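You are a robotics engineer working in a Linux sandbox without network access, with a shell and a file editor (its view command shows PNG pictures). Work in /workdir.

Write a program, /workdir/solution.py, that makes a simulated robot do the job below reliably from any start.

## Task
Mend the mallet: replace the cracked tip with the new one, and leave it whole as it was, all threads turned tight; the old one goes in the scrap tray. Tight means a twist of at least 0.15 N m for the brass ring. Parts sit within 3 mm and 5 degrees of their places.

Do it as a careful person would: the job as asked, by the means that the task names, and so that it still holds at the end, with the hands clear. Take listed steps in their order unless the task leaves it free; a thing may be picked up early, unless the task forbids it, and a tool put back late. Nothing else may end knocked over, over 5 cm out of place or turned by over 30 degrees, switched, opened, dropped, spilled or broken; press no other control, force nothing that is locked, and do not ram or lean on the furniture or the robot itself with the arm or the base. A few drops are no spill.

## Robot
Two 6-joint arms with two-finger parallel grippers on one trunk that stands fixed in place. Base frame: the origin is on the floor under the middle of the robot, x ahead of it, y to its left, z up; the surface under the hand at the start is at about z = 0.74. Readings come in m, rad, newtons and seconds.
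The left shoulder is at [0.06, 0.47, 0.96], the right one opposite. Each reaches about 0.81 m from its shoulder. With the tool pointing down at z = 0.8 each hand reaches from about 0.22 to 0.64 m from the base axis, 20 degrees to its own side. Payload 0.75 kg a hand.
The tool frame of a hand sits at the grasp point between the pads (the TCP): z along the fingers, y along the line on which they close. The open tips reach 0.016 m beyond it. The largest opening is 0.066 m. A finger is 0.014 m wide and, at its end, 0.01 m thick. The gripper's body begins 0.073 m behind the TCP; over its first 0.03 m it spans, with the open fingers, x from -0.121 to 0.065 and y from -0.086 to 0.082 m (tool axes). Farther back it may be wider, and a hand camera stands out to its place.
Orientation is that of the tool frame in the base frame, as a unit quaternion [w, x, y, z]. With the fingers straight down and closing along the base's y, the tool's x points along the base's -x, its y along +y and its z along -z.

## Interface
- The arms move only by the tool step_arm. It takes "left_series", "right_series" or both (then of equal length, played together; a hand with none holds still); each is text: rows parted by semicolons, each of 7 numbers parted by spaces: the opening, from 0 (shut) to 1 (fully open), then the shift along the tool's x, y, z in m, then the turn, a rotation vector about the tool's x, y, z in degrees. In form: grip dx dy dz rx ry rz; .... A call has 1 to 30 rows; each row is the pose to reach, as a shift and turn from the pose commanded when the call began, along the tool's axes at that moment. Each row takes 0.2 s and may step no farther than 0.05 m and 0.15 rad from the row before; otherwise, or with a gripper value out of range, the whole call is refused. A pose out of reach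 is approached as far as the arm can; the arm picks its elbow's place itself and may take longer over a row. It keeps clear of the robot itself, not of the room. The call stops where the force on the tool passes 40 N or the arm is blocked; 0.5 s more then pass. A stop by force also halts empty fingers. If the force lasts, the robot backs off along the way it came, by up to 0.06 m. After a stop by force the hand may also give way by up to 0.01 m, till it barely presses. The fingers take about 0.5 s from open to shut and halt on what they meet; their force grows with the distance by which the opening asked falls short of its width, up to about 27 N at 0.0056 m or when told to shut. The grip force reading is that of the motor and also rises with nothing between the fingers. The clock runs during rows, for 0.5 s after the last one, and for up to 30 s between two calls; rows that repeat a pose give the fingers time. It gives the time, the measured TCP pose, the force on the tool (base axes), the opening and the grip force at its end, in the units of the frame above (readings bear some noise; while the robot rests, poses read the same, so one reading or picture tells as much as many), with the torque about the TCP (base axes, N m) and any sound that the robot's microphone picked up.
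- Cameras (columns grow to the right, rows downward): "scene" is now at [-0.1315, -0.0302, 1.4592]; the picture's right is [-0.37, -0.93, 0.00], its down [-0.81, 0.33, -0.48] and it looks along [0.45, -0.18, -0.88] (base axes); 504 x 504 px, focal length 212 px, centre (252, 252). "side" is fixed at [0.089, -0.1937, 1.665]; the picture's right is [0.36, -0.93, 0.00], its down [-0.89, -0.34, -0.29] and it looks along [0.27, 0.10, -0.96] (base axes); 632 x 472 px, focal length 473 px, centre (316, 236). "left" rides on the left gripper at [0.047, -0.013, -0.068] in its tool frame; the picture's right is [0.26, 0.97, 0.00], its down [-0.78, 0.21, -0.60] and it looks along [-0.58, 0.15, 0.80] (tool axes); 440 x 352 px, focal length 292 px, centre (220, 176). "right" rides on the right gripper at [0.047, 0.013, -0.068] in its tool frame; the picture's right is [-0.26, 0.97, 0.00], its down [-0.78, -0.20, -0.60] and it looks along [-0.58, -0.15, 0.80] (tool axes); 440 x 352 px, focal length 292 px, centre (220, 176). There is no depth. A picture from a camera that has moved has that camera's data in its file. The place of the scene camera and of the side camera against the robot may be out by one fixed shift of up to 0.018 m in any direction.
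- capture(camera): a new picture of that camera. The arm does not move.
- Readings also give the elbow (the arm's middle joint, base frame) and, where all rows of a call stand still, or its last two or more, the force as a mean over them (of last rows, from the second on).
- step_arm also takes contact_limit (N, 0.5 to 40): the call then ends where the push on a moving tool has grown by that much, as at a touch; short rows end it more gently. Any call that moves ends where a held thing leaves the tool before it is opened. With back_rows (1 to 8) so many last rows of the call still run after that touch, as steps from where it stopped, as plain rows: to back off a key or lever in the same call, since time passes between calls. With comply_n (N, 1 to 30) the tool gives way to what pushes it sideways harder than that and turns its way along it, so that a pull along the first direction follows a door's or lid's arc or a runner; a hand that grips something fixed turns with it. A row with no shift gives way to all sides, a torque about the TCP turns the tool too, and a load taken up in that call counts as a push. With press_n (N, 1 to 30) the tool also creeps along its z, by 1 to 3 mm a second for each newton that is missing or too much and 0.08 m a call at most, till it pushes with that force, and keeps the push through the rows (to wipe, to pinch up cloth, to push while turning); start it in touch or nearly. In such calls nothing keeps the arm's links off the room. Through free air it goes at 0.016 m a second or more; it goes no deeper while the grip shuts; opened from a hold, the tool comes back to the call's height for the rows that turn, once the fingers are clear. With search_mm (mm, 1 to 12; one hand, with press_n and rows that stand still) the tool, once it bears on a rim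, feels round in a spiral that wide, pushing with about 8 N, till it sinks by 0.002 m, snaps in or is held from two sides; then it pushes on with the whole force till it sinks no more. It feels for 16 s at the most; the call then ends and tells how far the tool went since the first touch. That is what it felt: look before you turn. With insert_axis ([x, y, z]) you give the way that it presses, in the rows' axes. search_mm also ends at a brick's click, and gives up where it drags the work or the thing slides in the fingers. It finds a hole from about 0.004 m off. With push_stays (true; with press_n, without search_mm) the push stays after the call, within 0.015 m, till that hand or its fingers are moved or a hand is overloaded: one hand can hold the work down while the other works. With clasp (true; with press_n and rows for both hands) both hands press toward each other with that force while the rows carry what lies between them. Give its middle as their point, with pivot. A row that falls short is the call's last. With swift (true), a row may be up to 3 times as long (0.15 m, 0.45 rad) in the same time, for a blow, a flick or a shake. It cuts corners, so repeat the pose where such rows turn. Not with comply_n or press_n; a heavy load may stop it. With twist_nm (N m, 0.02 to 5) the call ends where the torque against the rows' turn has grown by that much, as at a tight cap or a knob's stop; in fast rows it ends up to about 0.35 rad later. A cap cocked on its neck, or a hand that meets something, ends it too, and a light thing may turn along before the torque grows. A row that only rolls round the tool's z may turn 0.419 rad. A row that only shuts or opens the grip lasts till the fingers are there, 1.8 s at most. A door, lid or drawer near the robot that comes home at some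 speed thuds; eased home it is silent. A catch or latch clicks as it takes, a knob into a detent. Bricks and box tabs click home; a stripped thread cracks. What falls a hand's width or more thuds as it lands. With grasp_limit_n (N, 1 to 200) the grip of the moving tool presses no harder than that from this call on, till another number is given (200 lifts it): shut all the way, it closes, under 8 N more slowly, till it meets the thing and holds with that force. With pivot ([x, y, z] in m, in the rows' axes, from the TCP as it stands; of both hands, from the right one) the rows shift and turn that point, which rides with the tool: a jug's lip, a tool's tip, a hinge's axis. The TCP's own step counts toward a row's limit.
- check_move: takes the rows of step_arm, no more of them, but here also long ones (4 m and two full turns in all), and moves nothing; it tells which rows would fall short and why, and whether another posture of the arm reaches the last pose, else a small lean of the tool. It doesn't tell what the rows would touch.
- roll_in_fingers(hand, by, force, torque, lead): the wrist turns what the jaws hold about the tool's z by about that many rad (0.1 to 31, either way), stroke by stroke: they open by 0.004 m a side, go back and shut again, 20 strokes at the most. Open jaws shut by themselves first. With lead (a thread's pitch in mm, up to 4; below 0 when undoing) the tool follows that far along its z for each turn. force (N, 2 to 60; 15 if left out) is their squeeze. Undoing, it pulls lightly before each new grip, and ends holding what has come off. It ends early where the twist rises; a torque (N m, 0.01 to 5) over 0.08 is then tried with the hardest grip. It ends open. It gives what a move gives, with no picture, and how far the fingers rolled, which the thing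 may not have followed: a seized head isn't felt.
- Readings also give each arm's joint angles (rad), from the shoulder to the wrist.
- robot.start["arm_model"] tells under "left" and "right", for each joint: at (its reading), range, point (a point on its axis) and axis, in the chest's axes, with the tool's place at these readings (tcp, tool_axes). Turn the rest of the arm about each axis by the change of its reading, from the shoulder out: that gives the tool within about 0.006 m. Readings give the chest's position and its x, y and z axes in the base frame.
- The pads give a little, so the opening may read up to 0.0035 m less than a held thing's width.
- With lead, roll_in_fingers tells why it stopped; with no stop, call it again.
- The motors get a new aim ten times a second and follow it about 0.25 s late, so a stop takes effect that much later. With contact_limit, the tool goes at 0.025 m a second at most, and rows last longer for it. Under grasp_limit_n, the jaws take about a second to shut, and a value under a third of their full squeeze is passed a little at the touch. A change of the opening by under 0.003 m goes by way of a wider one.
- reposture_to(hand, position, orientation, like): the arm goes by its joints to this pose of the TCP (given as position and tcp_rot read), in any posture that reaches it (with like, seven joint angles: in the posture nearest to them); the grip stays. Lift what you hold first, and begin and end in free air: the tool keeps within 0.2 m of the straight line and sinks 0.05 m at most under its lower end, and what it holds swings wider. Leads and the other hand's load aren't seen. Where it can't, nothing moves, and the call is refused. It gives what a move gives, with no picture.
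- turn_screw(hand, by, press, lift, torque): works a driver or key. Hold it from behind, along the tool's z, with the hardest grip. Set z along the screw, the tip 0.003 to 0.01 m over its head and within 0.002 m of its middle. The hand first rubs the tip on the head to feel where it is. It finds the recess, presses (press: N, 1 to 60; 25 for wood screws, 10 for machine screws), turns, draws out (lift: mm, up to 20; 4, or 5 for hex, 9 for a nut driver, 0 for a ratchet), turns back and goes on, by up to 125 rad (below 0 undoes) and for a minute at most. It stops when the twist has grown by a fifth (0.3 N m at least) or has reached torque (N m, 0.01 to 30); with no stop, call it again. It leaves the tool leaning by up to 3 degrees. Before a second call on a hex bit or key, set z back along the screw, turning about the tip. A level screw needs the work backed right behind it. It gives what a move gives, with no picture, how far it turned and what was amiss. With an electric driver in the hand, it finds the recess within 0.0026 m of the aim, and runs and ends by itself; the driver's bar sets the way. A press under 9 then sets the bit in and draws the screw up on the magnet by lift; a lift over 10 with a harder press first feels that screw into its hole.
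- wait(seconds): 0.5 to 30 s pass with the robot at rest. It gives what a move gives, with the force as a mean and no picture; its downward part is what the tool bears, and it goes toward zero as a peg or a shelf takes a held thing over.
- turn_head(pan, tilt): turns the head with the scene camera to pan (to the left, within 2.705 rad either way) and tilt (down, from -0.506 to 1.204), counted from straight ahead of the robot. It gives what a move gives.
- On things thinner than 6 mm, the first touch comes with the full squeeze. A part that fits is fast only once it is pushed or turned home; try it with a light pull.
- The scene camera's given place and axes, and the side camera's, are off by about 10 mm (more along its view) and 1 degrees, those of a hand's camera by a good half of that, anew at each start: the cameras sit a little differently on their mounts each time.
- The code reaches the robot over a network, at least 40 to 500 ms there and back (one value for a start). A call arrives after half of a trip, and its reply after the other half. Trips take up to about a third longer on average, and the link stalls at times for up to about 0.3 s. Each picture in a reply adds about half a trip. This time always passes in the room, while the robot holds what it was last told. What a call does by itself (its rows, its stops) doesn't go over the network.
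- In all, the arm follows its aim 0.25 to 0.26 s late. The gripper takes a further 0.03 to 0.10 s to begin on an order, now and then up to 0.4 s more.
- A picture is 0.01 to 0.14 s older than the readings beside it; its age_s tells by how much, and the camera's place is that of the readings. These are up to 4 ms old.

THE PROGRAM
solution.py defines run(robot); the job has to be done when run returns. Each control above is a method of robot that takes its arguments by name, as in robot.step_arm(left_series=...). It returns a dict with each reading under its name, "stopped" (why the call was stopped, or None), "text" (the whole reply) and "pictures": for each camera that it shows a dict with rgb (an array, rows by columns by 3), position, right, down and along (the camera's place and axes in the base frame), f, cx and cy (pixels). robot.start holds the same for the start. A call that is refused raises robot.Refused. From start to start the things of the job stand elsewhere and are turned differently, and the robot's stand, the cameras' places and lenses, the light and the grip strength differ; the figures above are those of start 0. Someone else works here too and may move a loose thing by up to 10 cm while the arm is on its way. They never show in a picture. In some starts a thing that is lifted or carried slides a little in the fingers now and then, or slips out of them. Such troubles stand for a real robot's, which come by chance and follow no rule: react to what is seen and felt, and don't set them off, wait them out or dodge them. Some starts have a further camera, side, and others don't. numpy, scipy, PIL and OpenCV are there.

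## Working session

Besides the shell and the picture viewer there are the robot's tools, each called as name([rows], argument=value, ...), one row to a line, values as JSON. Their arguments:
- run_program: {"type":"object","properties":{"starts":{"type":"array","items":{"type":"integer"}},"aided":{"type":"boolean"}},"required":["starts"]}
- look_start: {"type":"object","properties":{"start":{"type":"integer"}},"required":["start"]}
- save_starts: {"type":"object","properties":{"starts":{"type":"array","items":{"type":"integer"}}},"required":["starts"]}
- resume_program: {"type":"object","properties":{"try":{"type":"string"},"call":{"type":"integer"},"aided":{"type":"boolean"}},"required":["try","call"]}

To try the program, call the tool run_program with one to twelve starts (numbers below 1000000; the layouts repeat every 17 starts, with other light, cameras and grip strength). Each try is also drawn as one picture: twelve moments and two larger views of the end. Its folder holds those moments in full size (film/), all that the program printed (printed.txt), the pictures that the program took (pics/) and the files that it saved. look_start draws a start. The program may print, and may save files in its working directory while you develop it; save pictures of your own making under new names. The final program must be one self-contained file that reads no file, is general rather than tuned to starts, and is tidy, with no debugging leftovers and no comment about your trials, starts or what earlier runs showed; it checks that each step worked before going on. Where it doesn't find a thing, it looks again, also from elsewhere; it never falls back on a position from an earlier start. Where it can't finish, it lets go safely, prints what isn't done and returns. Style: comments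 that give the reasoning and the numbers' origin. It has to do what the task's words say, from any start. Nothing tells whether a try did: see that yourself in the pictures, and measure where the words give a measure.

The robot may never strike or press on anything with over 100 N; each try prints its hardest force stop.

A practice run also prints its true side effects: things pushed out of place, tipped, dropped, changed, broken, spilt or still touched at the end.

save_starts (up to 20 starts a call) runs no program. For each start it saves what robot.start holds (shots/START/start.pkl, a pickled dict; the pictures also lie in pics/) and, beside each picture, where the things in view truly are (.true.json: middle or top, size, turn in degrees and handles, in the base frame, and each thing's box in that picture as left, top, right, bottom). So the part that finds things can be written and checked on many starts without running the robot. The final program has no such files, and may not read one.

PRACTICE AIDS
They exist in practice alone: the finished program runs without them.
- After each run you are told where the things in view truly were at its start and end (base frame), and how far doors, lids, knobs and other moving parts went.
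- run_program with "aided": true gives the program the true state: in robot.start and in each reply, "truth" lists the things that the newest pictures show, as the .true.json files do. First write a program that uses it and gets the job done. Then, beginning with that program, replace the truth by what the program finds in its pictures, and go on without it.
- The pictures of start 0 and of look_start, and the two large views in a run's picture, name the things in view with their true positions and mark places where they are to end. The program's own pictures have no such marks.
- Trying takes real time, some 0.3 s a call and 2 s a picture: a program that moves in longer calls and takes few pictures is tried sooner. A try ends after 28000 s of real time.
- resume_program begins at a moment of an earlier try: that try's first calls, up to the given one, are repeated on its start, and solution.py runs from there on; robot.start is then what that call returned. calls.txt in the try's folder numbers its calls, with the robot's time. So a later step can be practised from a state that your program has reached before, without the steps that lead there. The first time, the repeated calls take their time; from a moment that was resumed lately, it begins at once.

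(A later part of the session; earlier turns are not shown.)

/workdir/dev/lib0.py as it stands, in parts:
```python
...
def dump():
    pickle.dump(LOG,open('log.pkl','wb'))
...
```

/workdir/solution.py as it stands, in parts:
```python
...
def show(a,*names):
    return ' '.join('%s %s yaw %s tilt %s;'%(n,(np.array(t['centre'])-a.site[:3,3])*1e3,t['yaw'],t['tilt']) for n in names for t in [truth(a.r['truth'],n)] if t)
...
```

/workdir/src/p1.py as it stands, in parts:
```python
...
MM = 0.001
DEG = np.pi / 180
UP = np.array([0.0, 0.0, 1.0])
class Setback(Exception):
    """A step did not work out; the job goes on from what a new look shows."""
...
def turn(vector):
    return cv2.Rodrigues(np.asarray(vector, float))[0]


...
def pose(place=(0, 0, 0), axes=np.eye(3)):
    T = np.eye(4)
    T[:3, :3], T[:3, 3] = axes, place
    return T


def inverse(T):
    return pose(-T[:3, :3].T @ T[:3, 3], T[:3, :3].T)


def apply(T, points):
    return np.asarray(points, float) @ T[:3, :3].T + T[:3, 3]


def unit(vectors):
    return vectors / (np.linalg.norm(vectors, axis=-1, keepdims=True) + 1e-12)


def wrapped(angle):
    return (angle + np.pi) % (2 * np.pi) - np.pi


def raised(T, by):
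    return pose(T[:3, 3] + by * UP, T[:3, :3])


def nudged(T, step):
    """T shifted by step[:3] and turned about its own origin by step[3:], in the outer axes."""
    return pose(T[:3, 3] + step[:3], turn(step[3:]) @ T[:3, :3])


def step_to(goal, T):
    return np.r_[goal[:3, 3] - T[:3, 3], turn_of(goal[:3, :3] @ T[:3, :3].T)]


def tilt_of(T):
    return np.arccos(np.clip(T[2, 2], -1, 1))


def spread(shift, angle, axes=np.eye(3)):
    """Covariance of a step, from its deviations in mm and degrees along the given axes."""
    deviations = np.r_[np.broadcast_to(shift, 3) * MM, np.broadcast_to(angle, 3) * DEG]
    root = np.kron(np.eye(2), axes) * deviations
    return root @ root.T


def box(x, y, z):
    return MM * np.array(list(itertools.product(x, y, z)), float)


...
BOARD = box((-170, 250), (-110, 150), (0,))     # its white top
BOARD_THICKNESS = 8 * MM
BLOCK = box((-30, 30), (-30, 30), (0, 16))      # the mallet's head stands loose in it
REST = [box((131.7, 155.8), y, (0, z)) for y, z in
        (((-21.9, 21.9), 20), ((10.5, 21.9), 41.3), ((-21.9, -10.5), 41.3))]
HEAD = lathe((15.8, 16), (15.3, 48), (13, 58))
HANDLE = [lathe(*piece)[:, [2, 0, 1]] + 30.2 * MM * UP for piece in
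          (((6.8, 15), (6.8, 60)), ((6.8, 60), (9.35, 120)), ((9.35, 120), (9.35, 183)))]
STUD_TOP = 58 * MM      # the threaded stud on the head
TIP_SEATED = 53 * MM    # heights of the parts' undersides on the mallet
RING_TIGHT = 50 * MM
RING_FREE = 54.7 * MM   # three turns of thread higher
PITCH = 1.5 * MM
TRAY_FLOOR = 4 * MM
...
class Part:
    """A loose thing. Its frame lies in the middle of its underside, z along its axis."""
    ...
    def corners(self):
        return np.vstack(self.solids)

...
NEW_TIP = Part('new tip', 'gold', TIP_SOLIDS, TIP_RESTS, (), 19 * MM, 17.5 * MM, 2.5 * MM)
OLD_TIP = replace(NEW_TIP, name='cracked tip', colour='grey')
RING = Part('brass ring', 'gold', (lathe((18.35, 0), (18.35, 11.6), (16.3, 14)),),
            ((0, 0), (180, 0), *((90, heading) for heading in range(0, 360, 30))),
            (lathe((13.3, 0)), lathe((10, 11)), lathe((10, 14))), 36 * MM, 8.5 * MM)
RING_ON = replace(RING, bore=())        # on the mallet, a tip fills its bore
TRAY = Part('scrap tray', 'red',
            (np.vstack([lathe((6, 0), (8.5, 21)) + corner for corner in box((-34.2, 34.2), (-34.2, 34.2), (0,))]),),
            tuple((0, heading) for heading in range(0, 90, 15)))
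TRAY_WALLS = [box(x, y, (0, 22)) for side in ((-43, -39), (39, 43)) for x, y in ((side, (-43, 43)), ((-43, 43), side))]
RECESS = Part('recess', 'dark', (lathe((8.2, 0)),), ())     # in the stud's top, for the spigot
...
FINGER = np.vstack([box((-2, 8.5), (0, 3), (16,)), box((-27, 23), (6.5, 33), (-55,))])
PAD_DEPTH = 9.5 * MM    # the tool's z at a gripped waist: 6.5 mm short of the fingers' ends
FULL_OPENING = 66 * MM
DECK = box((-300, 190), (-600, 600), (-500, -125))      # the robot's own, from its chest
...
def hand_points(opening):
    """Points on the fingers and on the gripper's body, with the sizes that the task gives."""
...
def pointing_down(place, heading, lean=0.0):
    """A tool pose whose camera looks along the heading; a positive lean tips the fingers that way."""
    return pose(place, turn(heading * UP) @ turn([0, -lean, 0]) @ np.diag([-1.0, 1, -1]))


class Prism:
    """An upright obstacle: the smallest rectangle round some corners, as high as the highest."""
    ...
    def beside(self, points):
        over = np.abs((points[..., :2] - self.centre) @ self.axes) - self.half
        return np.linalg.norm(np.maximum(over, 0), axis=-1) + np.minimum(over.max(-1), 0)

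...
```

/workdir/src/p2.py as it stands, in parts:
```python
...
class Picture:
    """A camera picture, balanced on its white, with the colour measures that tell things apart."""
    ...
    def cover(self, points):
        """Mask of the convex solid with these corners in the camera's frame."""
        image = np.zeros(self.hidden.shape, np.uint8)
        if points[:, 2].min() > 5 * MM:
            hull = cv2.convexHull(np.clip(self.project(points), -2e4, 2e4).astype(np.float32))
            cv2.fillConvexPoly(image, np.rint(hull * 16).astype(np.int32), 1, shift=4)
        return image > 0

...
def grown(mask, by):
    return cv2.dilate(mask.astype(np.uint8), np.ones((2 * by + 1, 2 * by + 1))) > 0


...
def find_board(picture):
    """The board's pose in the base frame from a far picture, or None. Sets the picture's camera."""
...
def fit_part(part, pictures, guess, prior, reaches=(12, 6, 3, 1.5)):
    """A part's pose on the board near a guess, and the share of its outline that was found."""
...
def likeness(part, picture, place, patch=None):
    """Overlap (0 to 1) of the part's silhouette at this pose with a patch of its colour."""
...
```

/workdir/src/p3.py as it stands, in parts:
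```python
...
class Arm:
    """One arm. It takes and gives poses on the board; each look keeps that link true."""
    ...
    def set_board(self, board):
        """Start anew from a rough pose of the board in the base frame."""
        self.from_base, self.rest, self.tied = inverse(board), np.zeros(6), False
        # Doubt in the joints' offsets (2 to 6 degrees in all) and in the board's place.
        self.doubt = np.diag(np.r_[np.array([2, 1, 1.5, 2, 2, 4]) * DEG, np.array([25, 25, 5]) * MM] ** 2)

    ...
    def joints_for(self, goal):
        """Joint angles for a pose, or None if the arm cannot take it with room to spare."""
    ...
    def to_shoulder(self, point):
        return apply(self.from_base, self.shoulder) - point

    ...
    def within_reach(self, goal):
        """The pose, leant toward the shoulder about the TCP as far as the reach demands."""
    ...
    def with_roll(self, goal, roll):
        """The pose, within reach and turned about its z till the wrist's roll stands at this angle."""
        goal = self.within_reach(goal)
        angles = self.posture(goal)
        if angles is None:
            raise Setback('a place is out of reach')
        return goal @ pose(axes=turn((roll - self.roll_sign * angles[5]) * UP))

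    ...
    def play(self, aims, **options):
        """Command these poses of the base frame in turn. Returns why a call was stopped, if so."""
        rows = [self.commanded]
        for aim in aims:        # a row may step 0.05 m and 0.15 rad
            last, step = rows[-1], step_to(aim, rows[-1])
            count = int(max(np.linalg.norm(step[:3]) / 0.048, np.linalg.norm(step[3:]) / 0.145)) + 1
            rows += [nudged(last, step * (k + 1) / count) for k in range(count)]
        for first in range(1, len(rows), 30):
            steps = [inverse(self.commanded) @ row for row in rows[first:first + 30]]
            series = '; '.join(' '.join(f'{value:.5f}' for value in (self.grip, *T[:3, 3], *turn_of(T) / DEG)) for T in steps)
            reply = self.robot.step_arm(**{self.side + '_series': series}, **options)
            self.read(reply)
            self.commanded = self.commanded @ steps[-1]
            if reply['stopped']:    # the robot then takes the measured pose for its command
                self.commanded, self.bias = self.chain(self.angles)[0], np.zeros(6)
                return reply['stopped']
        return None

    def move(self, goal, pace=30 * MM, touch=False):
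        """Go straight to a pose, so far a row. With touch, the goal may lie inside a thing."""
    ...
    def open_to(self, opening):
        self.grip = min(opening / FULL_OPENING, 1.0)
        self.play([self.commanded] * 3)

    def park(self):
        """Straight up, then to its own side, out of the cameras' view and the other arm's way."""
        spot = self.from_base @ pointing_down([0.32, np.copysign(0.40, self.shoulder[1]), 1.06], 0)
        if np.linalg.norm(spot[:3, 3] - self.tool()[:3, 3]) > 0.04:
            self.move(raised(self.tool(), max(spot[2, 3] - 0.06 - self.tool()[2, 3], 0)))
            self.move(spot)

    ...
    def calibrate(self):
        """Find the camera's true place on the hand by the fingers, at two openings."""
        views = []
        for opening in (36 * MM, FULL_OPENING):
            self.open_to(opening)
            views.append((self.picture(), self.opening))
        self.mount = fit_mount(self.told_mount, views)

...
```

```bash
cd /workdir; cat > src/p4.py <<'E'

# ------------------------------------------------------------------------------- holding things

HEADINGS = np.arange(24) * 15 * DEG
LEANS = np.array([0, 8, 16, -16, 24, -24, 32, -32, 40, 45, 50]) * DEG
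OVER_ALL = 88 * MM      # the mallet's top is at 77 mm


def gap_between(a, b):
    return np.linalg.norm(a[:2] - b[:2])


def middle_of(part, place):
    return apply(place, part.middle)


def play_for(part):
    """The opening that takes the part in with 7 mm to spare on each side."""
    return np.ptp(part.corners[:, 0]) + 14 * MM


def grasp_of(part, place, heading, lean):
    """The tool pose that has the pads at the part's waist and the fingers clear of its foot."""
    axis, ends = place[:3, 2], FINGER[FINGER[:, 2] > 0] * [1, 0, 1]
    pad = np.array([part.aside, 0, PAD_DEPTH])
    tool = pointing_down((0, 0, 0), heading, lean)
    tool[:3, 3] = apply(place, part.waist * UP) - apply(tool, pad)
    if tilt_of(place) < 135 * DEG:      # a leaning finger's corner reaches farther toward the foot
        tool[:3, 3] += axis * (part.waist - (ends[0, 2] - PAD_DEPTH) - ((apply(tool, ends) - place[:3, 3]) @ axis).min())
    return raised(tool, max(apply(place, part.corners)[:, 2].min() + 2 * MM - apply(tool, ends)[:, 2].min(), 0))


def grasp_headings(place):
    """The fingers close across a part's axis: any way if it stands, along it if it lies."""
    if abs(place[2, 2]) > np.cos(20 * DEG):
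        return HEADINGS
    return np.arctan2(place[1, 2], place[0, 2]) + np.array([0, np.pi])


def set_downs(part, held, spot, tilts):
    """Tool poses at which the held part rests over the spot, its axis at one of these tilts."""
    poses = []
    for tilt, heading in itertools.product(tilts, HEADINGS):
        lean = wrapped(np.arctan2(-held[0, 2], -held[2, 2]) - tilt)
        if abs(lean) < 62 * DEG:
            tool = pointing_down((0, 0, 0), heading, lean)
            tool[:2, 3] = (spot - middle_of(part, tool @ held))[:2]
            poses.append(raised(tool, spot[2] - apply(tool @ held, part.corners)[:, 2].min()))
    return poses


def backed(tool, by):
    """The pose from which the camera sees past what is between the fingers."""
    return raised(tool @ pose(-by / 2 * UP), by / 2)


# -------------------------------------------------------------------------------------- the job

class Job:
    """The work on the board. Each step begins with a look, so it can be taken up again."""

    def __init__(self, robot):
        self.robot = robot
        self.arms = [Arm(robot, side) for side in ('left', 'right')]
        self.arm = None         # the one at work; the other is parked
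        self.board = None       # its rough pose in the base frame
        self.places = {}        # where loose things were last seen from close by
        self.far_views = []
        self.load = None        # the part in the fingers
        self.held = None        # its pose in the tool frame

    # The room to move in

    def floor_at(self, point, thing=None):
        """The height at which a thing would rest there."""
        if thing is not TRAY:
            if np.hypot(*point[:2]) < 14 * MM:
                return TIP_SEATED
            if Prism(BLOCK).beside(point) < 0:
                return BLOCK[:, 2].max()
            if self.in_tray(point):
                return TRAY_FLOOR
        return 0.0 if Prism(BOARD).beside(point) < 0 else -BOARD_THICKNESS

    def in_tray(self, point):
        return TRAY in self.places and Prism(apply(self.places[TRAY], TRAY.corners)).beside(point) < -4 * MM

    def obstacles(self, part=None, at_mallet=False):
        """What the hand must keep clear of while it handles this part."""
        deck = apply(inverse(self.board), DECK + self.robot.start['chest position'])
        solids = [BLOCK, *REST, *HANDLE, deck]
        if not at_mallet:
            solids.append(np.vstack([HEAD, NEW_TIP.corners + TIP_SEATED * UP]))
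        for thing, place in self.places.items():
            if thing is TRAY:
                solids += [apply(place, wall) for wall in TRAY_WALLS]
            elif thing is not part and place[2, 3] < 40 * MM:
                solids.append(apply(place, thing.corners))
        return [Prism(solid) for solid in solids]

    def easiest(self, arm, tools, opening, obstacles):
        """Of these tool poses, the cost and pose of the one that is clearest and easiest to take."""
        fingers, body = hand_points(opening)
        points, board, ranked = np.vstack([fingers, body]), Prism(BOARD), []
        for tool in tools:
            hand = apply(tool, points)
            gap = min(hand[len(fingers):, 2].min(), *(prism.distance(hand).min() for prism in obstacles))
            if gap > 0 and arm.stretch(tool) < 0.5 * MM:
                # 12 mm is ample room. Beyond the board stand things that are not modelled.
                cost = 4 * max(1 - gap / (12 * MM), 0) ** 2 + max(board.beside(hand).max(), 0) / 0.1
                ranked.append((cost + 1.5 * (np.pi - tilt_of(tool)), tool))
        best = (np.inf, None)
        for cost, tool in sorted(ranked, key=lambda entry: entry[0]):
            angles = arm.joints_for(tool) if cost < best[0] else None
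            if angles is not None:
                cost += 0.06 * abs(angles[5]) + 0.03 * abs(angles[5] - arm.angles[5]) + 0.2 * abs(angles[3])
                best = min(best, (cost, tool), key=lambda entry: entry[0])
        return best

    def travel(self, goal):
        """Up, across over all that is on the board, and down to the goal."""
        arm = self.arm
        points = np.vstack(hand_points(arm.opening))
        if self.load:
            points = np.vstack([points, apply(self.held, self.load.corners)])

        def lifted(tool):
            return raised(tool, max(OVER_ALL - apply(tool, points)[:, 2].min(), 0))

        step = step_to(goal, arm.tool())
        if np.linalg.norm(step[:2]) > 10 * MM or np.linalg.norm(step[3:]) > 10 * DEG:
            if lifted(arm.tool())[2, 3] > arm.tool()[2, 3] + 3 * MM:
                arm.move(lifted(arm.tool()), 15 * MM)
            if lifted(goal)[2, 3] > goal[2, 3]:
                arm.move(lifted(goal))
        arm.move(goal, 20 * MM)
        self.check_load()

    # Finding things

    def far_pictures(self):
        """Pictures of the table with the arms out of the way, from ever other directions."""
        for arm in self.arms:
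            arm.park()
        self.arm = None
        for camera in ('scene', 'side'):
            if camera in self.robot.start['pictures']:
                yield Picture(self.robot.capture(camera=camera)['pictures'][camera])
        for pan in (0.0, 0.6, -0.6):
            self.robot.turn_head(pan=pan, tilt=0.95)
            yield Picture(self.robot.capture(camera='scene')['pictures']['scene'])

    def survey(self):
        """Find the board from afar, and tie an arm to it."""
        working, self.board = self.arm if self.load else None, None
        for picture in self.far_pictures():
            self.board = find_board(picture)
            if self.board is not None:
                break
        else:
            self.arm = working
            raise Setback('the work board is not to be seen')
        self.far_views = [picture]
        for arm in self.arms:
            arm.set_board(self.board)
        self.use(working or self.nearest_arm(np.zeros(3)))

    def nearest_arm(self, point):
        return min(self.arms, key=lambda arm: np.linalg.norm(arm.to_shoulder(point)))

    def use(self, arm):
        """Bring this arm over the mallet, and tie it to the board by looks from several sides."""
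        if arm is self.arm:
            return
        if self.arm:
            self.arm.park()
        self.arm = arm
        back = unit(arm.to_shoulder(np.zeros(3)) * [1, 1, 0])
        heading = np.arctan2(-back[1], -back[0])
        arm.move(pointing_down(0.05 * back + 0.28 * UP, heading))
        for height, aside in ((0.17, 0), (0.15, 0.6), (0.13, -0.6), (0.2, 0)):
            arm.move(pointing_down(0.04 * back + height * UP, heading + aside))
            if arm.mount is None:
                arm.calibrate()
            if arm.mount is not None:
                known = arm.tied
                arm.look()
                if known and arm.tied:
                    return
        raise Setback(f'the {arm.side} camera does not find its fingers or the board')

    def look(self):
        """A hand picture; it also tells how the load sits in the fingers now."""
        picture = self.arm.look()
        if self.load:
            tool = self.arm.tool()
            # Between the pads a part can slide and pitch, but hardly move or turn toward a pad.
            place, share = fit_part(self.load, [picture], tool @ self.held, spread((2, 0.4, 1.5), (1, 6, 1), tool[:3, :3]),
                                    (20, 12, 6, 3, 1.5))
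            if share > 0.55:
                self.held = inverse(tool) @ place
            for solid in self.load.solids:
                picture.hidden |= grown(picture.cover(apply(inverse(self.arm.mount) @ self.held, solid)), 2)
        return picture

    def view(self, spot, height=115 * MM):
        """Look at a spot from above it."""
        near = self.nearest_arm(spot)
        if not self.load and np.linalg.norm(self.arm.to_shoulder(spot)) > max(0.74, np.linalg.norm(near.to_shoulder(spot))):
            self.use(near)
        height += 20 * MM * bool(self.load)
        tools = [self.arm.within_reach(pointing_down([*spot[:2], height], heading)) for heading in HEADINGS]
        _, tool = self.easiest(self.arm, tools, FULL_OPENING, self.obstacles())
        if tool is None:
            return None
        self.travel(tool)
        return self.look()

    def sightings(self, part, picture):
        return sightings(part, picture, lambda point: self.floor_at(point, part))

    def leads(self, part):
        """Spots at which the part may be: where it was, then what wider and wider views show."""
        def glimpses(picture):
            for other, place in self.places.items():
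                if other is not part and other.colour == part.colour:
                    picture.hidden |= grown(np.any([picture.cover(apply(inverse(picture.camera) @ place, solid))
                                                    for solid in other.solids], 0), 2)
            seen = [(score, middle_of(part, place)) for score, place in self.sightings(part, picture) if score > 0.3]
            seen.sort(key=lambda entry: 4 * max(Prism(BOARD).beside(entry[1]), 0) - entry[0])
            return [spot for _, spot in seen[:3]]

        if part in self.places:
            yield middle_of(part, self.places.pop(part))
        else:
            for picture in self.far_views:
                yield from glimpses(picture)
        for x, heading in itertools.product((0.0, 0.14, -0.08), HEADINGS[::4]):
            tool = self.arm.within_reach(pointing_down([x, 0, 0.19], heading))
            if self.arm.joints_for(tool) is not None:
                self.travel(tool)
                yield from glimpses(self.look())

    def find(self, part):
        """The part's pose, made sure of from right above it."""
        if not self.load:
            self.arm.open_to(FULL_OPENING)
        tried = []
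        for spot in self.leads(part):
            while len(tried) < 20 and all(gap_between(spot, other) > 15 * MM for other in tried):
                tried.append(spot)
                picture = self.view(spot, 150 * MM if part is TRAY else 115 * MM)
                seen = self.sightings(part, picture) if picture else []
                if not seen or seen[0][0] < 0.4:
                    break
                score, place = seen[0]
                spot = middle_of(part, place)
                if score > 0.7 and gap_between(spot, tried[-1]) < 45 * MM:
                    self.places[part] = place
                    return place
        raise Setback(f'the {part.name} is not to be found')

    def on_mallet(self, part, pictures, height):
        """The part's pose if the pictures show it on the stud at about this height, else None."""
        if not self.arm.tied:
            raise Setback('the board is not where it was')
        place, share = fit_part(part, pictures, pose(height * UP), spread((1.5, 1.5, 0.3 if part is RECESS else 3), 1.5))
        alike = part is RECESS or likeness(part, pictures[0], place) > 0.5
        return place if share > 0.7 and alike else None

    def mallet_views(self):
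        """Two pictures from different sides: together they tell heights on the mallet."""
        self.use(self.nearest_arm(np.zeros(3)))
        self.arm.open_to(FULL_OPENING)
        pictures = []
        for roll in (-1.1, 1.1) if self.arm.roll_sign * self.arm.angles[5] < 0 else (1.1, -1.1):
            self.travel(self.arm.with_roll(pointing_down(105 * MM * UP, 0), roll))
            pictures.append(self.look())
        return pictures

    # Carrying things

    def check_load(self):
        if self.load and self.arm.opening < self.load.width - 6 * MM:
            part, self.load = self.load, None
            raise Setback(f'the {part.name} slipped out of the fingers')

    def plan(self, part, place, spot, tilts, arms):
        """The arm and grasp that best take the part from its place to rest over the spot."""
        best = (np.inf, None, None)
        here, there = (self.obstacles(part, point[2] > 40 * MM) for point in (place[:3, 3], spot))
        for arm, lean in itertools.product(arms, LEANS):
            handicap = 0.0 if arm is self.arm else 1.0
            if handicap + 1.5 * abs(lean) >= best[0]:
                continue
            grasps = [grasp_of(part, place, heading, lean) for heading in grasp_headings(place)]
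            for group in [grasps] if len(grasps) > 2 else [grasps[:1], grasps[1:]]:
                first, grasp = self.easiest(arm, group, play_for(part), here)
                if first + handicap < best[0]:
                    held = inverse(grasp) @ place
                    second, _ = self.easiest(arm, set_downs(part, held, spot, tilts), play_for(part), there)
                    best = min(best, (first + second + handicap, arm, grasp), key=lambda entry: entry[0])
        return best[1:]

    def pick(self, part, spot, tilts):
        """Take the part from where it was seen. False if no grasp lets it rest at the spot as asked."""
        place = self.places[part]
        arm, grasp = self.plan(part, place, spot, tilts, self.arms)
        if arm is None:
            return False
        self.use(arm)
        arm.open_to(play_for(part))
        way = grasp[:3, :3] @ [-1, 0, 1]
        heading = np.arctan2(-grasp[0, 1], grasp[1, 1])
        lean = np.arcsin(grasp[:2, 2] @ [np.cos(heading), np.sin(heading)])
        # Look from ever closer: the aim gets better, and someone may have moved the part.
        for distance in (40 * MM, 0.0):
            self.travel(raised(grasp, distance))
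            if not distance:
                arm.settle(grasp, 1 * MM)
            picture = self.look()
            seen, share = fit_part(part, [picture], place, spread((4, 4, 1), (2, 2, 10)), (20, 12, 6, 3, 1.5))
            if share < 0.6 or likeness(part, picture, seen) < 0.6:
                raise Setback(f'the {part.name} is not where it was')
            place = self.places[part] = seen
            heading = min(grasp_headings(place), key=lambda other: abs(wrapped(other - heading)))
            grasp = grasp_of(part, place, heading, lean)
        if np.abs(step_to(grasp, arm.tool())[:3]).max() > 1.5 * MM:
            arm.settle(grasp, 1 * MM)
        self.take_hold(part, place)
        arm.move(raised(arm.tool(), 15 * MM), 5 * MM)
        self.check_load()
        return True

    def take_hold(self, part, place):
        self.arm.open_to(0.0)
        if not part.width - 4 * MM < self.arm.opening < np.ptp(part.corners[:, 0]) + 2 * MM:
            raise Setback(f'the fingers closed to {self.arm.opening / MM:.0f} mm, not on the {part.name}')
        self.load, self.held = part, inverse(self.arm.tool()) @ place
        # The pads centre the part and square its axis.
        axis = self.held[:3, 2]
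        self.held = nudged(self.held, np.r_[0, 0, 0, np.cross(axis, unit(axis * [1, 0, 1]))])
        self.held[1, 3] = 0.0

    def aim(self, spot, tilts, like=None):
        """The tool pose that sets the load down at the spot; the one most like an earlier one, if given."""
        tools = set_downs(self.load, self.held, spot, tilts)
        if like is not None and tools:
            return min(tools, key=lambda tool: np.linalg.norm(step_to(tool, like)[3:]))
        _, tool = self.easiest(self.arm, tools, play_for(self.load), self.obstacles(self.load, spot[2] > 40 * MM))
        if tool is None:
            raise Setback(f'there is no room to set the {self.load.name} down')
        return tool

    def let_go(self):
        """Stop pushing, open, and draw the fingers up."""
        arm, part = self.arm, self.load
        self.places[part] = arm.tool() @ self.held
        arm.move(arm.tool(), touch=True)
        arm.open_to(play_for(part))
        self.load = None
        arm.move(raised(arm.tool(), 25 * MM), 8 * MM)

    def lower(self, tool):
        """Feel down to 1 mm past a pose. Returns how far above it the hand stays."""
        self.arm.move(raised(tool, -1 * MM), 2 * MM, touch=True)
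        self.check_load()
        return self.arm.tool()[2, 3] - tool[2, 3]

    def put_down(self, spot, tilts):
        tool = self.aim(spot, tilts)
        self.travel(raised(tool, 30 * MM))
        self.look()
        tool = self.aim(spot, tilts, tool)
        self.arm.settle(raised(tool, 5 * MM), 2 * MM)
        if self.lower(tool) > 5 * MM:
            raise Setback(f'something is in the way of the {self.load.name}')
        self.let_go()

    def free_spots(self, part):
        """Spots on the board with room for the hand and in easy reach, best first."""
        spots = box(np.arange(-120, 201, 20), np.arange(-70, 91, 20), (0,))
        solids = self.obstacles(part) + [Prism(apply(place, thing.corners)) for thing, place in self.places.items() if thing is TRAY]
        room = np.min([prism.beside(spots) for prism in solids], 0)
        stretch = np.array([self.arm.stretch(pointing_down(spot + 0.1 * UP, 0)) for spot in spots])
        merit = np.minimum(room, 55 * MM) - 0.1 * np.linalg.norm(spots, axis=1) - np.maximum(stretch + 20 * MM, 0)
        return spots[np.argsort(-merit)]

    def put_aside(self):
        """Set the load on the board: upright if the hand can, else as it would lie."""
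        part = self.load
        lying = part.rests[-1][0] * DEG
        for tilts, spot in itertools.product(([0.0], [lying, -lying], [np.pi]), self.free_spots(part)[:8]):
            tools = set_downs(part, self.held, spot, tilts)
            if self.easiest(self.arm, tools, play_for(part), self.obstacles(part))[1] is not None:
                return self.put_down(spot, tilts)
        raise Setback(f'there is no room for the {part.name}')

    def fetch_upright(self, part, height):
        """Pick the part up so that it can be set upright on the stud; lay it anew first if need be."""
        lying = part.rests[-1][0] * DEG
        for _ in range(3):
            self.find(part)
            if self.pick(part, height * UP, [0.0]):
                return
            for spot in self.free_spots(part)[:3]:
                if self.pick(part, spot, [lying, -lying]):
                    self.put_down(spot, [lying, -lying])
                    break
        raise Setback(f'the {part.name} cannot be stood up')

    # The steps

    def grip_ring(self, height, roll):
        """Close the fingers on the ring on the stud, with the wrist's roll at this angle."""
        arm, ring = self.arm, pose(height * UP)
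        arm.open_to(play_for(RING))
        for close in (False, True):
            grasp = arm.with_roll(grasp_of(RING, pose(ring[:3, 3]), 0, 0), roll)
            if close:
                arm.settle(grasp, 0.8 * MM)
            else:
                arm.move(raised(grasp, 8 * MM))
                ring = self.on_mallet(RING_ON, [self.look()], height)
                if ring is None:
                    raise Setback('the ring is not on the mallet')
        arm.open_to(0.0)
        if abs(arm.opening - RING.width) > 3 * MM:
            raise Setback('the fingers missed the ring')
        return ring

    def mallet_rise(self, picture):
        """How far the handle has come up from where it rests."""
        handle = Part('handle', 'wood', tuple(HANDLE[:2]), ())
        picture.hidden |= picture.cover(apply(inverse(picture.camera), BLOCK))
        place, _ = fit_part(handle, [picture], np.eye(4), spread((0.5, 0.5, 6), 1), (12, 6, 3))
        return apply(place, HANDLE[0].mean(0))[2] - HANDLE[0].mean(0)[2]

    def take_ring_off(self):
        ring = self.on_mallet(RING_ON, self.mallet_views(), RING_TIGHT + 2 * MM)
        if ring is None:
            return
        self.places[RING] = ring
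        for part in (TRAY, NEW_TIP):        # see what is there before choosing a place for the ring
            if part not in self.places:
                self.find(part)
        self.use(self.nearest_arm(np.zeros(3)))
        arm, height = self.arm, ring[2, 3]
        self.travel(arm.with_roll(pointing_down(105 * MM * UP, 0), STROKE / 2))
        for _ in range(8):
            ring = self.grip_ring(height, STROKE / 2)
            height = min(height + STROKE_RISE, RING_FREE)
            last = height > RING_FREE - STROKE_RISE / 2
            # Let go at the thread's end, the ring catches again: so the last stroke draws it up.
            arm.roll(-STROKE, STROKE_RISE + last * 6 * MM)
            if last:
                self.take_hold(RING, pose([*ring[:2, 3], arm.tool()[2, 3] - PAD_DEPTH - RING.waist]))
                start = arm.tool()
                arm.move(raised(start, RING_FREE + 9 * MM - (start @ self.held)[2, 3]), 3 * MM)
                self.check_load()
                if self.mallet_rise(self.look()) < 4 * MM:
                    arm.move(raised(arm.tool(), 25 * MM), 5 * MM)
                    self.look()
                    return self.put_aside()
                self.load = None
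                arm.move(raised(start, -2 * MM), 2 * MM, touch=True)
        raise Setback('the ring does not come off')

    def old_tip_in_tray(self):
        self.find(TRAY)
        return self.in_tray(middle_of(OLD_TIP, self.find(OLD_TIP)))

    def scrap_old_tip(self):
        place = self.on_mallet(OLD_TIP, self.mallet_views(), TIP_SEATED)
        if place is not None:
            self.places[OLD_TIP] = place
        elif self.old_tip_in_tray():
            return
        tilts = np.array([0, 100, -100, 180]) * DEG
        if not self.pick(OLD_TIP, self.tray_spot(), tilts):
            raise Setback('the cracked tip cannot be brought to the tray')
        self.find(TRAY)
        self.put_down(self.tray_spot(), tilts)
        if not self.old_tip_in_tray():
            raise Setback('the cracked tip is not in the tray')

    def tray_spot(self):
        """Near the tray's middle, on the side away from the robot's deck."""
        return apply(self.places[TRAY], TRAY_FLOOR * UP) + 6 * MM * self.board[0, :3]

    def new_tip_seated(self):
        place = self.on_mallet(NEW_TIP, self.mallet_views(), TIP_SEATED)
        if place is None or place[2, 3] > TIP_SEATED + 2 * MM:
            return False
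        self.places[NEW_TIP] = place
        return True

    def seat_new_tip(self):
        if self.new_tip_seated():
            return
        self.fetch_upright(NEW_TIP, TIP_SEATED)
        arm, spot = self.arm, TIP_SEATED * UP
        tool = self.aim(spot, [0.0])
        # The spigot drops in from about 1 mm off. On the rim it does not slide in, so each miss is
        # lifted off, looked at anew, and tried a little to the side.
        for miss in range(14):
            self.travel(backed(tool, 42 * MM))
            recess = self.on_mallet(RECESS, [self.look()], STUD_TOP)
            if recess is not None:
                spot = np.r_[recess[:2, 3], TIP_SEATED]
            aside = (miss > 1) * (0.8 + 0.1 * miss) * MM * turn(2.4 * miss * UP)[:, 0]
            tool = self.aim(spot + aside, [0.0], tool)
            arm.move(raised(tool, 14 * MM), 10 * MM)
            arm.settle(raised(tool, 8 * MM), 0.6 * MM)
            if self.lower(tool) < 3 * MM:
                break
            arm.move(raised(tool, 12 * MM), 4 * MM)
        else:
            raise Setback('the new tip does not go into the stud')
        self.let_go()
        if not self.new_tip_seated():
            raise Setback('the new tip does not sit in the stud')

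    def set_ring_on(self):
        tip = self.places[NEW_TIP]
        self.fetch_upright(RING, RING_FREE)
        arm, spot = self.arm, np.r_[tip[:2, 3], RING_FREE]
        tool = self.aim(spot, [0.0])
        for _ in range(4):
            self.travel(raised(tool, 36 * MM))
            self.look()
            tool = self.aim(spot, [0.0], tool)
            arm.settle(raised(tool, 26 * MM), 0.8 * MM)      # 4 mm over the tip
            arm.move(raised(tool, 8 * MM), 3 * MM, touch=True)
            if self.lower(tool) < 3 * MM:
                return self.let_go()
        raise Setback('the ring does not go over the tip')

    def screw_ring_on(self):
        ring = self.on_mallet(RING_ON, self.mallet_views(), RING_FREE - 2 * MM)
        if ring is None:
            if not self.new_tip_seated():
                raise Setback('the new tip is not on the mallet')
            self.set_ring_on()
            self.use(self.nearest_arm(np.zeros(3)))
        arm, height = self.arm, RING_FREE if ring is None else ring[2, 3]
        self.travel(arm.with_roll(pointing_down(105 * MM * UP, 0), -STROKE / 2))
        for _ in range(8):
            self.grip_ring(height, -STROKE / 2)
            # 4 mm of the arm's give is a push of 3 N: without it the thread draws the mallet up.
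            arm.move(raised(arm.tool(), -4 * MM), 2 * MM, touch=True)
            stopped = arm.roll(STROKE, -STROKE_RISE, twist_nm=0.2)
            height = max(height - STROKE_RISE, RING_TIGHT)
            twist = self.tighten() if stopped or height == RING_TIGHT else 0.0
            arm.move(arm.tool(), touch=True)
            if twist > TIGHT:
                break
        arm.open_to(play_for(RING))
        ring = self.on_mallet(RING_ON, self.mallet_views(), RING_TIGHT)
        if twist <= TIGHT or ring is None or ring[2, 3] > RING_TIGHT + 1.5 * MM:
            raise Setback('the ring is not down and tight')
        print(f'The ring is tight, at a twist of {twist:.2f} N m.')

    def tighten(self):
        """Turn on in small steps while the twist grows. Returns the greatest twist."""
        arm, twists = self.arm, [0.0]
        while len(twists) < 16 and max(twists) < TIGHT + 0.08 and arm.roll_sign * arm.angles[5] < 2.9:
            arm.roll(0.02)
            twists.append(-arm.twist)
        return max(twists)

    # Setbacks

    def recover(self):
        """Get back to an empty hand over a known board."""
        arm = self.arm
        if arm:
            if self.load and arm.opening < self.load.width - 6 * MM:
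                self.load = None
            if not self.load:
                arm.open_to(max(arm.opening + 14 * MM, 30 * MM))
            arm.move(raised(arm.tool(), max(125 * MM - arm.tool()[2, 3], 0)), 8 * MM)
            if arm.tied or arm.mount is not None:
                self.view(np.zeros(3), 150 * MM)
        if not arm or not arm.tied:
            self.survey()
        if self.load:
            self.put_aside()

    def finish(self):
        """Leave nothing in the fingers, and take the hands away."""
        for arm in self.arms:
            arm.park()


STROKE = 5.2        # rad, of the wrist's 6.1
STROKE_RISE = PITCH * STROKE / (2 * np.pi)
TIGHT = 0.37        # N m: the 0.15 asked for, the wrist's own friction of up to 0.15, and a margin


def run(robot):
    job = Job(robot)
    steps = [job.take_ring_off, job.scrap_old_tip, job.seat_new_tip, job.screw_ring_on]
    setbacks = 0
    fresh = False
    while steps and setbacks < 8:
        try:
            if not fresh:
                job.recover()
                fresh = True
            steps[0]()
            steps.pop(0)
        except (Setback, robot.Refused) as setback:
            print(f'Setback: {setback}.')
            setbacks, fresh = setbacks + 1, False
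    job.finish()
    print('Not done: ' + ', '.join(step.__name__.replace('_', ' ') for step in steps) + '.' if steps else 'The mallet is mended.')
E
cat > dev/hook.py <<'E'

# ==== dev hook
import pickle, time, traceback
np.set_printoptions(precision=1, suppress=True, linewidth=200, floatmode='fixed')
DEV = dict(log=[], truth={}, job=None, depth=0, last=None)
def _f(v):
    if isinstance(v, Part): return v.name
    if isinstance(v, Arm): return v.side
    if isinstance(v, np.ndarray) and v.shape == (4, 4):
        return '<%.1f %.1f %.1f t%.0f>' % (*v[:3, 3] * 1e3, min(tilt_of(v), 9) / DEG)
    if isinstance(v, np.ndarray) and v.shape == (3,): return '(%.0f %.0f %.0f)' % tuple(v * 1e3)
    if isinstance(v, (float, np.floating)): return '%.4f' % v
    if isinstance(v, Picture): return 'pic'
    if isinstance(v, (list, tuple, np.ndarray)): return '[' + ','.join(_f(x) for x in v) + ']'
    return str(v)
def _truth():
    t = DEV['truth']
    if 'mallet work board' not in t: return ''
    b = t['mallet work board']; R = turn(b['yaw'] * DEG * UP)
    o = np.r_[b['centre'][:2], .748] - R @ [.04, .02, 0]
    return ' | '.join('%s %s t%s' % (n[:5], ((np.array(t[n]['centre']) - o) @ R * 1e3).round().astype(int), t[n]['tilt']) for n in ('brass ring', 'cracked tip', 'tip', 'scrap tray', 'mallet') if n in t) + ' | board %s %s' % (b['centre'][:2], b['yaw'])
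def _trace(cls, name, truth=False):
    f = getattr(cls, name)
    def g(self, *a, **k):
        DEV['depth'] += 1
        try: r = f(self, *a, **k)
        except Exception as e:
            r = 'EXC %r' % e; raise
        finally:
            DEV['depth'] -= 1
            print('%4d' % DEV.get('t', 0), ' ' * DEV['depth'] + name, *map(_f, a), '->', _f(r), ('   ## ' + _truth()) if truth and DEV['truth'] else '')
        return r
    g.__name__ = name
    setattr(cls, name, g)
for _n in 'survey use find on_mallet plan mallet_rise lower put_down recover'.split(): _trace(Job, _n)
for _n in 'pick let_go grip_ring tighten take_ring_off scrap_old_tip seat_new_tip screw_ring_on'.split(): _trace(Job, _n, True)
_read = Arm.read
def read(self, r):
    _read(self, r); DEV['t'] = r['time_s']; DEV['last'] = r
    for t in r.get('truth', []):
        if 'centre' in t: DEV['truth'][t['name']] = t
    if r['stopped']: print('     STOP', r['stopped'])
    F = np.linalg.norm(r[self.side + '_force'])
    if F > 22: print('     FORCE', r[self.side + '_force'], _f(self.tool()) if hasattr(self, 'rest') else '')
Arm.read = read
_settle = Arm.settle
def settle(self, goal, *a, **k):
    t = DEV['t']
    try: _settle(self, goal, *a, **k)
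    finally: print('%4d' % DEV['t'], ' ' * DEV['depth'] + 'settle', _f(goal), (self.tool()[:3, 3] - goal[:3, 3]) * 1e3, '%.0fs' % (DEV['t'] - t), 'bias', self.bias[:3] * 1e3)
Arm.settle = settle
_roll = Arm.roll
def roll(self, by, *a, **k):
    r = _roll(self, by, *a, **k); print('%4d' % DEV['t'], ' ' * DEV['depth'] + 'roll %.2f -> %.2f twist %.2f z %.1f w %.1f' % (by, self.roll_sign * self.angles[5], self.twist, self.tool()[2, 3] * 1e3, self.opening * 1e3)); return r
Arm.roll = roll
_init = Picture.__init__
def init(self, data): _init(self, data); self.data = data
Picture.__init__ = init
_fb = fit_board
def fit_board(*a, **k):
    r = _fb(*a, **k); DEV['share'] = r[2]; return r
_look = Arm.look
def look(self):
    T = self.tool(); p = _look(self); s = step_to(self.tool(), T); j = DEV['job']
    DEV['log'].append(dict(data={k: v for k, v in p.data.items()}, tool=self.tool(), mount=self.mount, width=self.opening, t=DEV['t'], truth=dict(DEV['truth']), tied=self.tied,
                           load=j.load.name if j.load else None, held=j.held, places={k.name: v for k, v in j.places.items()}, board=j.board))
    print('%4d' % DEV['t'], ' ' * DEV['depth'] + 'look#%d' % (len(DEV['log']) - 1), _f(self.tool()), '%.2f' % DEV['share'], s[:3] * 1e3, s[3:] / DEG, 'UNTIED' * (not self.tied))
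    return p
Arm.look = look
_jl = Job.look
def jlook(self):
    h = self.held; p = _jl(self)
    if self.load: print('    ', ' ' * DEV['depth'] + ' held', _f(self.held), 'NOFIT' if self.held is h else '')
    return p
Job.look = jlook
_si = Job.sightings
def sight(self, part, picture):
    r = _si(self, part, picture); print('    ', ' ' * DEV['depth'] + ' sight', part.name, *['%.2f%s' % (s, _f(p)) for s, p in r[:3]]); return r
Job.sightings = sight
_ji = Job.__init__
def jinit(self, robot): DEV['job'] = self; _ji(self, robot)
Job.__init__ = jinit
_run = run
def run(robot):
    t0 = time.process_time()
    try: _run(robot)
    finally:
        for l in DEV['log']: l['data']['rgb'] = cv2.imencode('.png', l['data']['rgb'])[1]
        pickle.dump(DEV['log'], open('log.pkl', 'wb'))
        print('cpu %.0f s, robot %.0f s' % (time.process_time() - t0, DEV['t']), *[(a.side, a.offsets / DEG) for a in DEV['job'].arms])
E
cat > build.sh <<'E'
#!/bin/bash
cd /workdir; cat src/p1.py src/p2.py src/p3.py src/p4.py > solution.py
[ "$1" = dev ] && cat dev/hook.py >> solution.py
python3 -c "exec(open('solution.py').read())"
E
chmod +x build.sh; ./build.sh dev; python3 - <<'E'
import json,glob
for f in glob.glob('/workdir/shots/0/pics/000_scene.true.json'):
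    for t in json.load(open(f))['things']: print({k:v for k,v in t.items() if k in('name','centre','yaw','size')})
E
```

```text
{'name': 'tip', 'centre': [0.297, -0.254, 0.76], 'size': [0.024, 0.024, 0.024], 'yaw': 160.0}
{'name': 'brass ring', 'centre': [0.36, -0.08, 0.805], 'size': [0.037, 0.037, 0.014], 'yaw': -90.0}
{'name': 'cracked tip', 'centre': [0.36, -0.08, 0.813], 'size': [0.024, 0.024, 0.024], 'yaw': -90.0}
{'name': 'scrap tray', 'size': [0.079, 0.079], 'yaw': -90.0}
{'name': 'scrap tray', 'centre': [0.34, 0.03, 0.759], 'size': [0.085, 0.085, 0.022], 'yaw': -90.0}
{'name': 'mallet', 'centre': [0.36, -0.167, 0.777], 'size': [0.204, 0.03, 0.058], 'yaw': -90.0}
{'name': 'mallet work board', 'centre': [0.38, -0.12, 0.765], 'size': [0.42, 0.26, 0.05], 'yaw': -90.0}
{'name': 'folded yellow t-shirt', 'centre': [0.37, -0.605, 0.771], 'size': [0.189, 0.229, 0.021], 'yaw': -89.0}
{'name': 'mallet leaflet', 'centre': [0.723, -0.072, 0.873], 'size': [0.42, 0.193, 0.265], 'yaw': -83.0}
{'name': 'folded yellow t-shirt', 'centre': [0.38, -0.601, 0.75], 'size': [0.189, 0.229, 0.021], 'yaw': -91.0}
```

run_program(starts=[0], aided=true)

```text
start 0: the program crashed; ended at 96 s after 50 calls; force stops 0; side effects: none; picture: runs/016_start0/film.png
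truly, at the start (base frame, m): tip middle [0.297, -0.254, 0.76], turned 160.0 degrees; brass ring middle [0.36, -0.08, 0.805], turned -90.0 degrees; cracked tip middle [0.36, -0.08, 0.813], turned -90.0 degrees; scrap tray top [0.34, 0.03, 0.752], turned -90.0 degrees; scrap tray middle [0.34, 0.03, 0.759], turned -90.0 degrees; mallet middle [0.36, -0.167, 0.777], turned -90.0 degrees; mallet work board middle [0.38, -0.12, 0.765], turned -90.0 degrees; folded yellow t-shirt middle [0.37, -0.605, 0.771], turned -89.0 degrees; mallet leaflet middle [0.723, -0.072, 0.873], turned -83.0 degrees; folded yellow t-shirt middle [0.38, -0.601, 0.75], turned -91.0 degrees
truly, at the end (base frame, m): tip middle [0.297, -0.254, 0.76], turned 160.0 degrees; brass ring middle [0.361, -0.08, 0.807], turned 145.0 degrees; cracked tip middle [0.36, -0.08, 0.813], turned -90.0 degrees; scrap tray top [0.34, 0.03, 0.752], turned -90.0 degrees; mallet middle [0.361, -0.167, 0.777], turned -90.0 degrees; mallet work board middle [0.38, -0.12, 0.765], turned -90.0 degrees; scrap tray middle [0.34, 0.03, 0.759], turned -90.0 degrees; black two-by-four brick middle [0.37, 0.479, 0.746], turned -88.0 degrees; black two-by-four brick middle [0.324, 0.514, 0.746], turned 88.0 degrees; black two-by-four brick middle [0.274, 0.512, 0.746], turned -90.0 degrees; black two-by-four brick middle [0.376, 0.545, 0.746], turned 86.0 degrees; mallet leaflet middle [0.723, -0.072, 0.873], turned -83.0 degrees; black two-by-six brick middle [0.324, 0.591, 0.746], turned -91.0 degrees; black two-by-six brick middle [0.274, 0.588, 0.746], turned 92.0 degrees; yellow two-by-two brick middle [0.373, 0.603, 0.746], turned 95.0 degrees
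d or null coordinate frame) in rotation matrix 0: [[ 0.0 -0.0 -0.0]\n [-0.0  0.0  0.0]\n [-0.0  0.0  0.0]].')    ## brass [ 0  1 59] t0 | crack [ 0  0 65] t0 | tip [174 -63  12] t0 | scrap [-110  -20   11] t0 | malle [87  1 29] t0 | board [0.38, -0.12] -90.0
  96 take_ring_off -> EXC ValueError('Non-positive determinant (left-handed or null coordinate frame) in rotation matrix 0: [[ 0.0 -0.0 -0.0]\n [-0.0  0.0  0.0]\n [-0.0  0.0  0.0]].')    ## brass [ 0  1 59] t0 | crack [ 0  0 65] t0 | tip [174 -63  12] t0 | scrap [-110  -20   11] t0 | malle [87  1 29] t0 | board [0.38, -0.12] -90.0
cpu 6 s, robot 96 s ('left', array([0.0, 0.0, 0.0, 0.0, 0.0, 0.0])) ('right', array([ 0.2,  0.2, -0.5, -1.8, -0.6,  1.0]))
Traceback (most recent call last):
  File "solution.py", line 1448, in run
    try: _run(robot)
         ~~~~^^^^^^^
  File "solution.py", line 1356, in run
    steps[0]()
    ~~~~~~~~^^
  File "solution.py", line 1388, in g
    try: r = f(self, *a, **k)
             ~^^^^^^^^^^^^^^^
  File "solution.py", line 1196, in take_ring_off
    ring = self.grip_ring(height, STROKE / 2)
  File "solution.py", line 1388, in g
    try: r = f(self, *a, **k)
             ~^^^^^^^^^^^^^^^
  File "solution.py", line 1168, in grip_ring
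    arm.move(raised(grasp, 8 * MM))
    ~~~~~~~~^^^^^^^^^^^^^^^^^^^^^^^
  File "solution.py", line 671, in move
    stopped = self.play([nudged(self.chain(aim + self.SAG)[0], self.bias) for aim in aims])
  File "solution.py", line 643, in play
    series = '; '.join(' '.join(f'{value:.5f}' for value in (self.grip, *T[:3, 3], *turn_of(T) / DEG)) for T in steps)
  File "solution.py", line 643, in <genexpr>
    series = '; '.join(' '.join(f'{value:.5f}' for value in (self.grip, *T[:3, 3], *turn_of(T) / DEG)) for T in steps)
                                                                                    ~~~~~~~^^^
  File "solution.py", line 32, in turn_of
    return Rotation.from_matrix(matrix[:3, :3]).as_rotvec()
           ~~~~~~~~~~~~~~~~~~~~^^^^^^^^^^^^^^^^
  File "scipy/spatial/transform/_rotation.pyx", line 1143, in scipy.spatial.transform._rotation.Rotation.from_matrix
ValueError: Non-positive determinant (left-handed or null coordinate frame) in rotation matrix 0: [[ 0.0 -0.0 -0.0]
 [-0.0  0.0  0.0]
 [-0.0  0.0  0.0]].
```

```bash
cd /workdir; python3 - <<'E'
s=open('src/p3.py').read()
s=s.replace('''            steps = [inverse(self.commanded) @ row for row in rows[first:first + 30]]
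''','''            call = rows[first:first + 30]
            steps = [inverse(self.commanded) @ row for row in call]
''').replace('''            self.commanded = self.commanded @ steps[-1]
''','''            self.commanded = call[-1]
''')
open('src/p3.py','w').write(s)
E
./build.sh dev; wc src/*.py; cut -c1-200 runs/016_start0/printed.txt | head -40
```

```text
  194  1166  7921 src/p1.py
  308  2288 17722 src/p2.py
  244  1565 12794 src/p3.py
  617  3332 28603 src/p4.py
 1363  8351 67040 total
  17    look#0 <34.8 -13.3 170.8 t178> 0.96 [3.4 8.8 1.4] [ 1.9  0.0 -0.2] 
  21    look#1 <33.8 -24.7 148.6 t180> 1.00 [ 0.5  0.0 -0.6] [-0.1 -0.0  0.0] 
  21   use right -> None 
  21  survey -> None 
  21 recover -> None 
  21  use right -> None 
  25  look#2 <0.1 1.9 104.4 t180> 1.00 [ 0.4  0.4 -0.7] [-0.0 -0.0 -0.0] 
  30  look#3 <-0.6 3.0 105.0 t180> 1.00 [-0.2  1.1  0.5] [ 0.2 -0.0  0.0] 
  30  on_mallet brass ring [pic,pic] 0.0520 -> <0.2 -0.0 50.4 t0> 
        sight scrap tray 0.87<-109.5 -20.2 -0.1 t0>
  35   look#4 <-109.8 -19.5 150.5 t180> 0.92 [-1.4  0.1 -0.1] [ 0.1  0.1 -0.1] 
        sight scrap tray 0.98<-110.4 -20.0 0.2 t0>
  35  find scrap tray -> <-110.4 -20.0 0.2 t0> 
        sight new tip 0.74<174.3 -62.5 0.0 t0>
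  41   look#5 <173.0 -60.9 117.0 t179> 0.77 [0.5 0.9 0.4] [ 0.1  0.1 -0.0] 
        sight new tip 0.93<174.2 -63.0 -0.1 t0>
  41  find new tip -> <174.2 -63.0 -0.1 t0> 
  41  use right -> None 
  49   look#6 <0.4 1.0 75.3 t180> 0.93 [-0.0  0.4 -0.3] [-0.1 -0.0 -0.0] 
  49   on_mallet brass ring [pic] 0.0504 -> <0.4 0.1 50.2 t0> 
  53   settle <0.4 0.1 68.2 t180> [ 0.7  0.5 -0.8] 4s bias [-1.9  2.0 -0.1]
  54  grip_ring 0.0504 2.6000 -> <0.4 0.1 50.2 t0>    ## brass [ 0  1 57] t0 | crack [ 0  1 65] t0 | tip [174 -63  12] t0 | scrap [-110  -20   11] t0 | malle [87  0 29] t0 | board [0.38, -0.12] -90.0
  63  roll -5.20 -> -2.59 twist 0.11 z 68.4 w 35.4
  75   look#7 <0.1 -0.2 71.9 t180> 0.89 [-1.0  0.5 -0.2] [0.1 0.0 0.0] 
  75   on_mallet brass ring [pic] 0.0516 -> <0.3 0.3 51.3 t0> 
  84   settle <0.3 0.3 69.3 t180> [-0.2  0.6 -0.8] 9s bias [-2.2  1.9  0.6]
  85  grip_ring 0.0516 2.6000 -> <0.3 0.3 51.3 t0>    ## brass [ 0  1 58] t0 | crack [ 0  1 65] t0 | tip [174 -63  12] t0 | scrap [-110  -20   11] t0 | malle [87  1 29] t0 | board [0.38, -0.12] -90.0
  94  roll -5.20 -> -2.59 twist 0.12 z 70.2 w 35.5
  96  grip_ring 0.0528 2.6000 -> EXC ValueError('Non-positive determinant (left-handed or null coordinate frame) in rotation matrix 0: [[ 0.0 -0.0 -0.0]\n [-0.0  0.0  0.0]\n [-0.0  0.0  0.0]].')    ##
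  96 take_ring_off -> EXC ValueError('Non-positive determinant (left-handed or null coordinate frame) in rotation matrix 0: [[ 0.0 -0.0 -0.0]\n [-0.0  0.0  0.0]\n [-0.0  0.0  0.0]].')    ## brass [ 0 
cpu 6 s, robot 96 s ('left', array([0.0, 0.0, 0.0, 0.0, 0.0, 0.0])) ('right', array([ 0.2,  0.2, -0.5, -1.8, -0.6,  1.0]))
Traceback (most recent call last):
  File "solution.py", line 1448, in run
    try: _run(robot)
         ~~~~^^^^^^^
  File "solution.py", line 1356, in run
```

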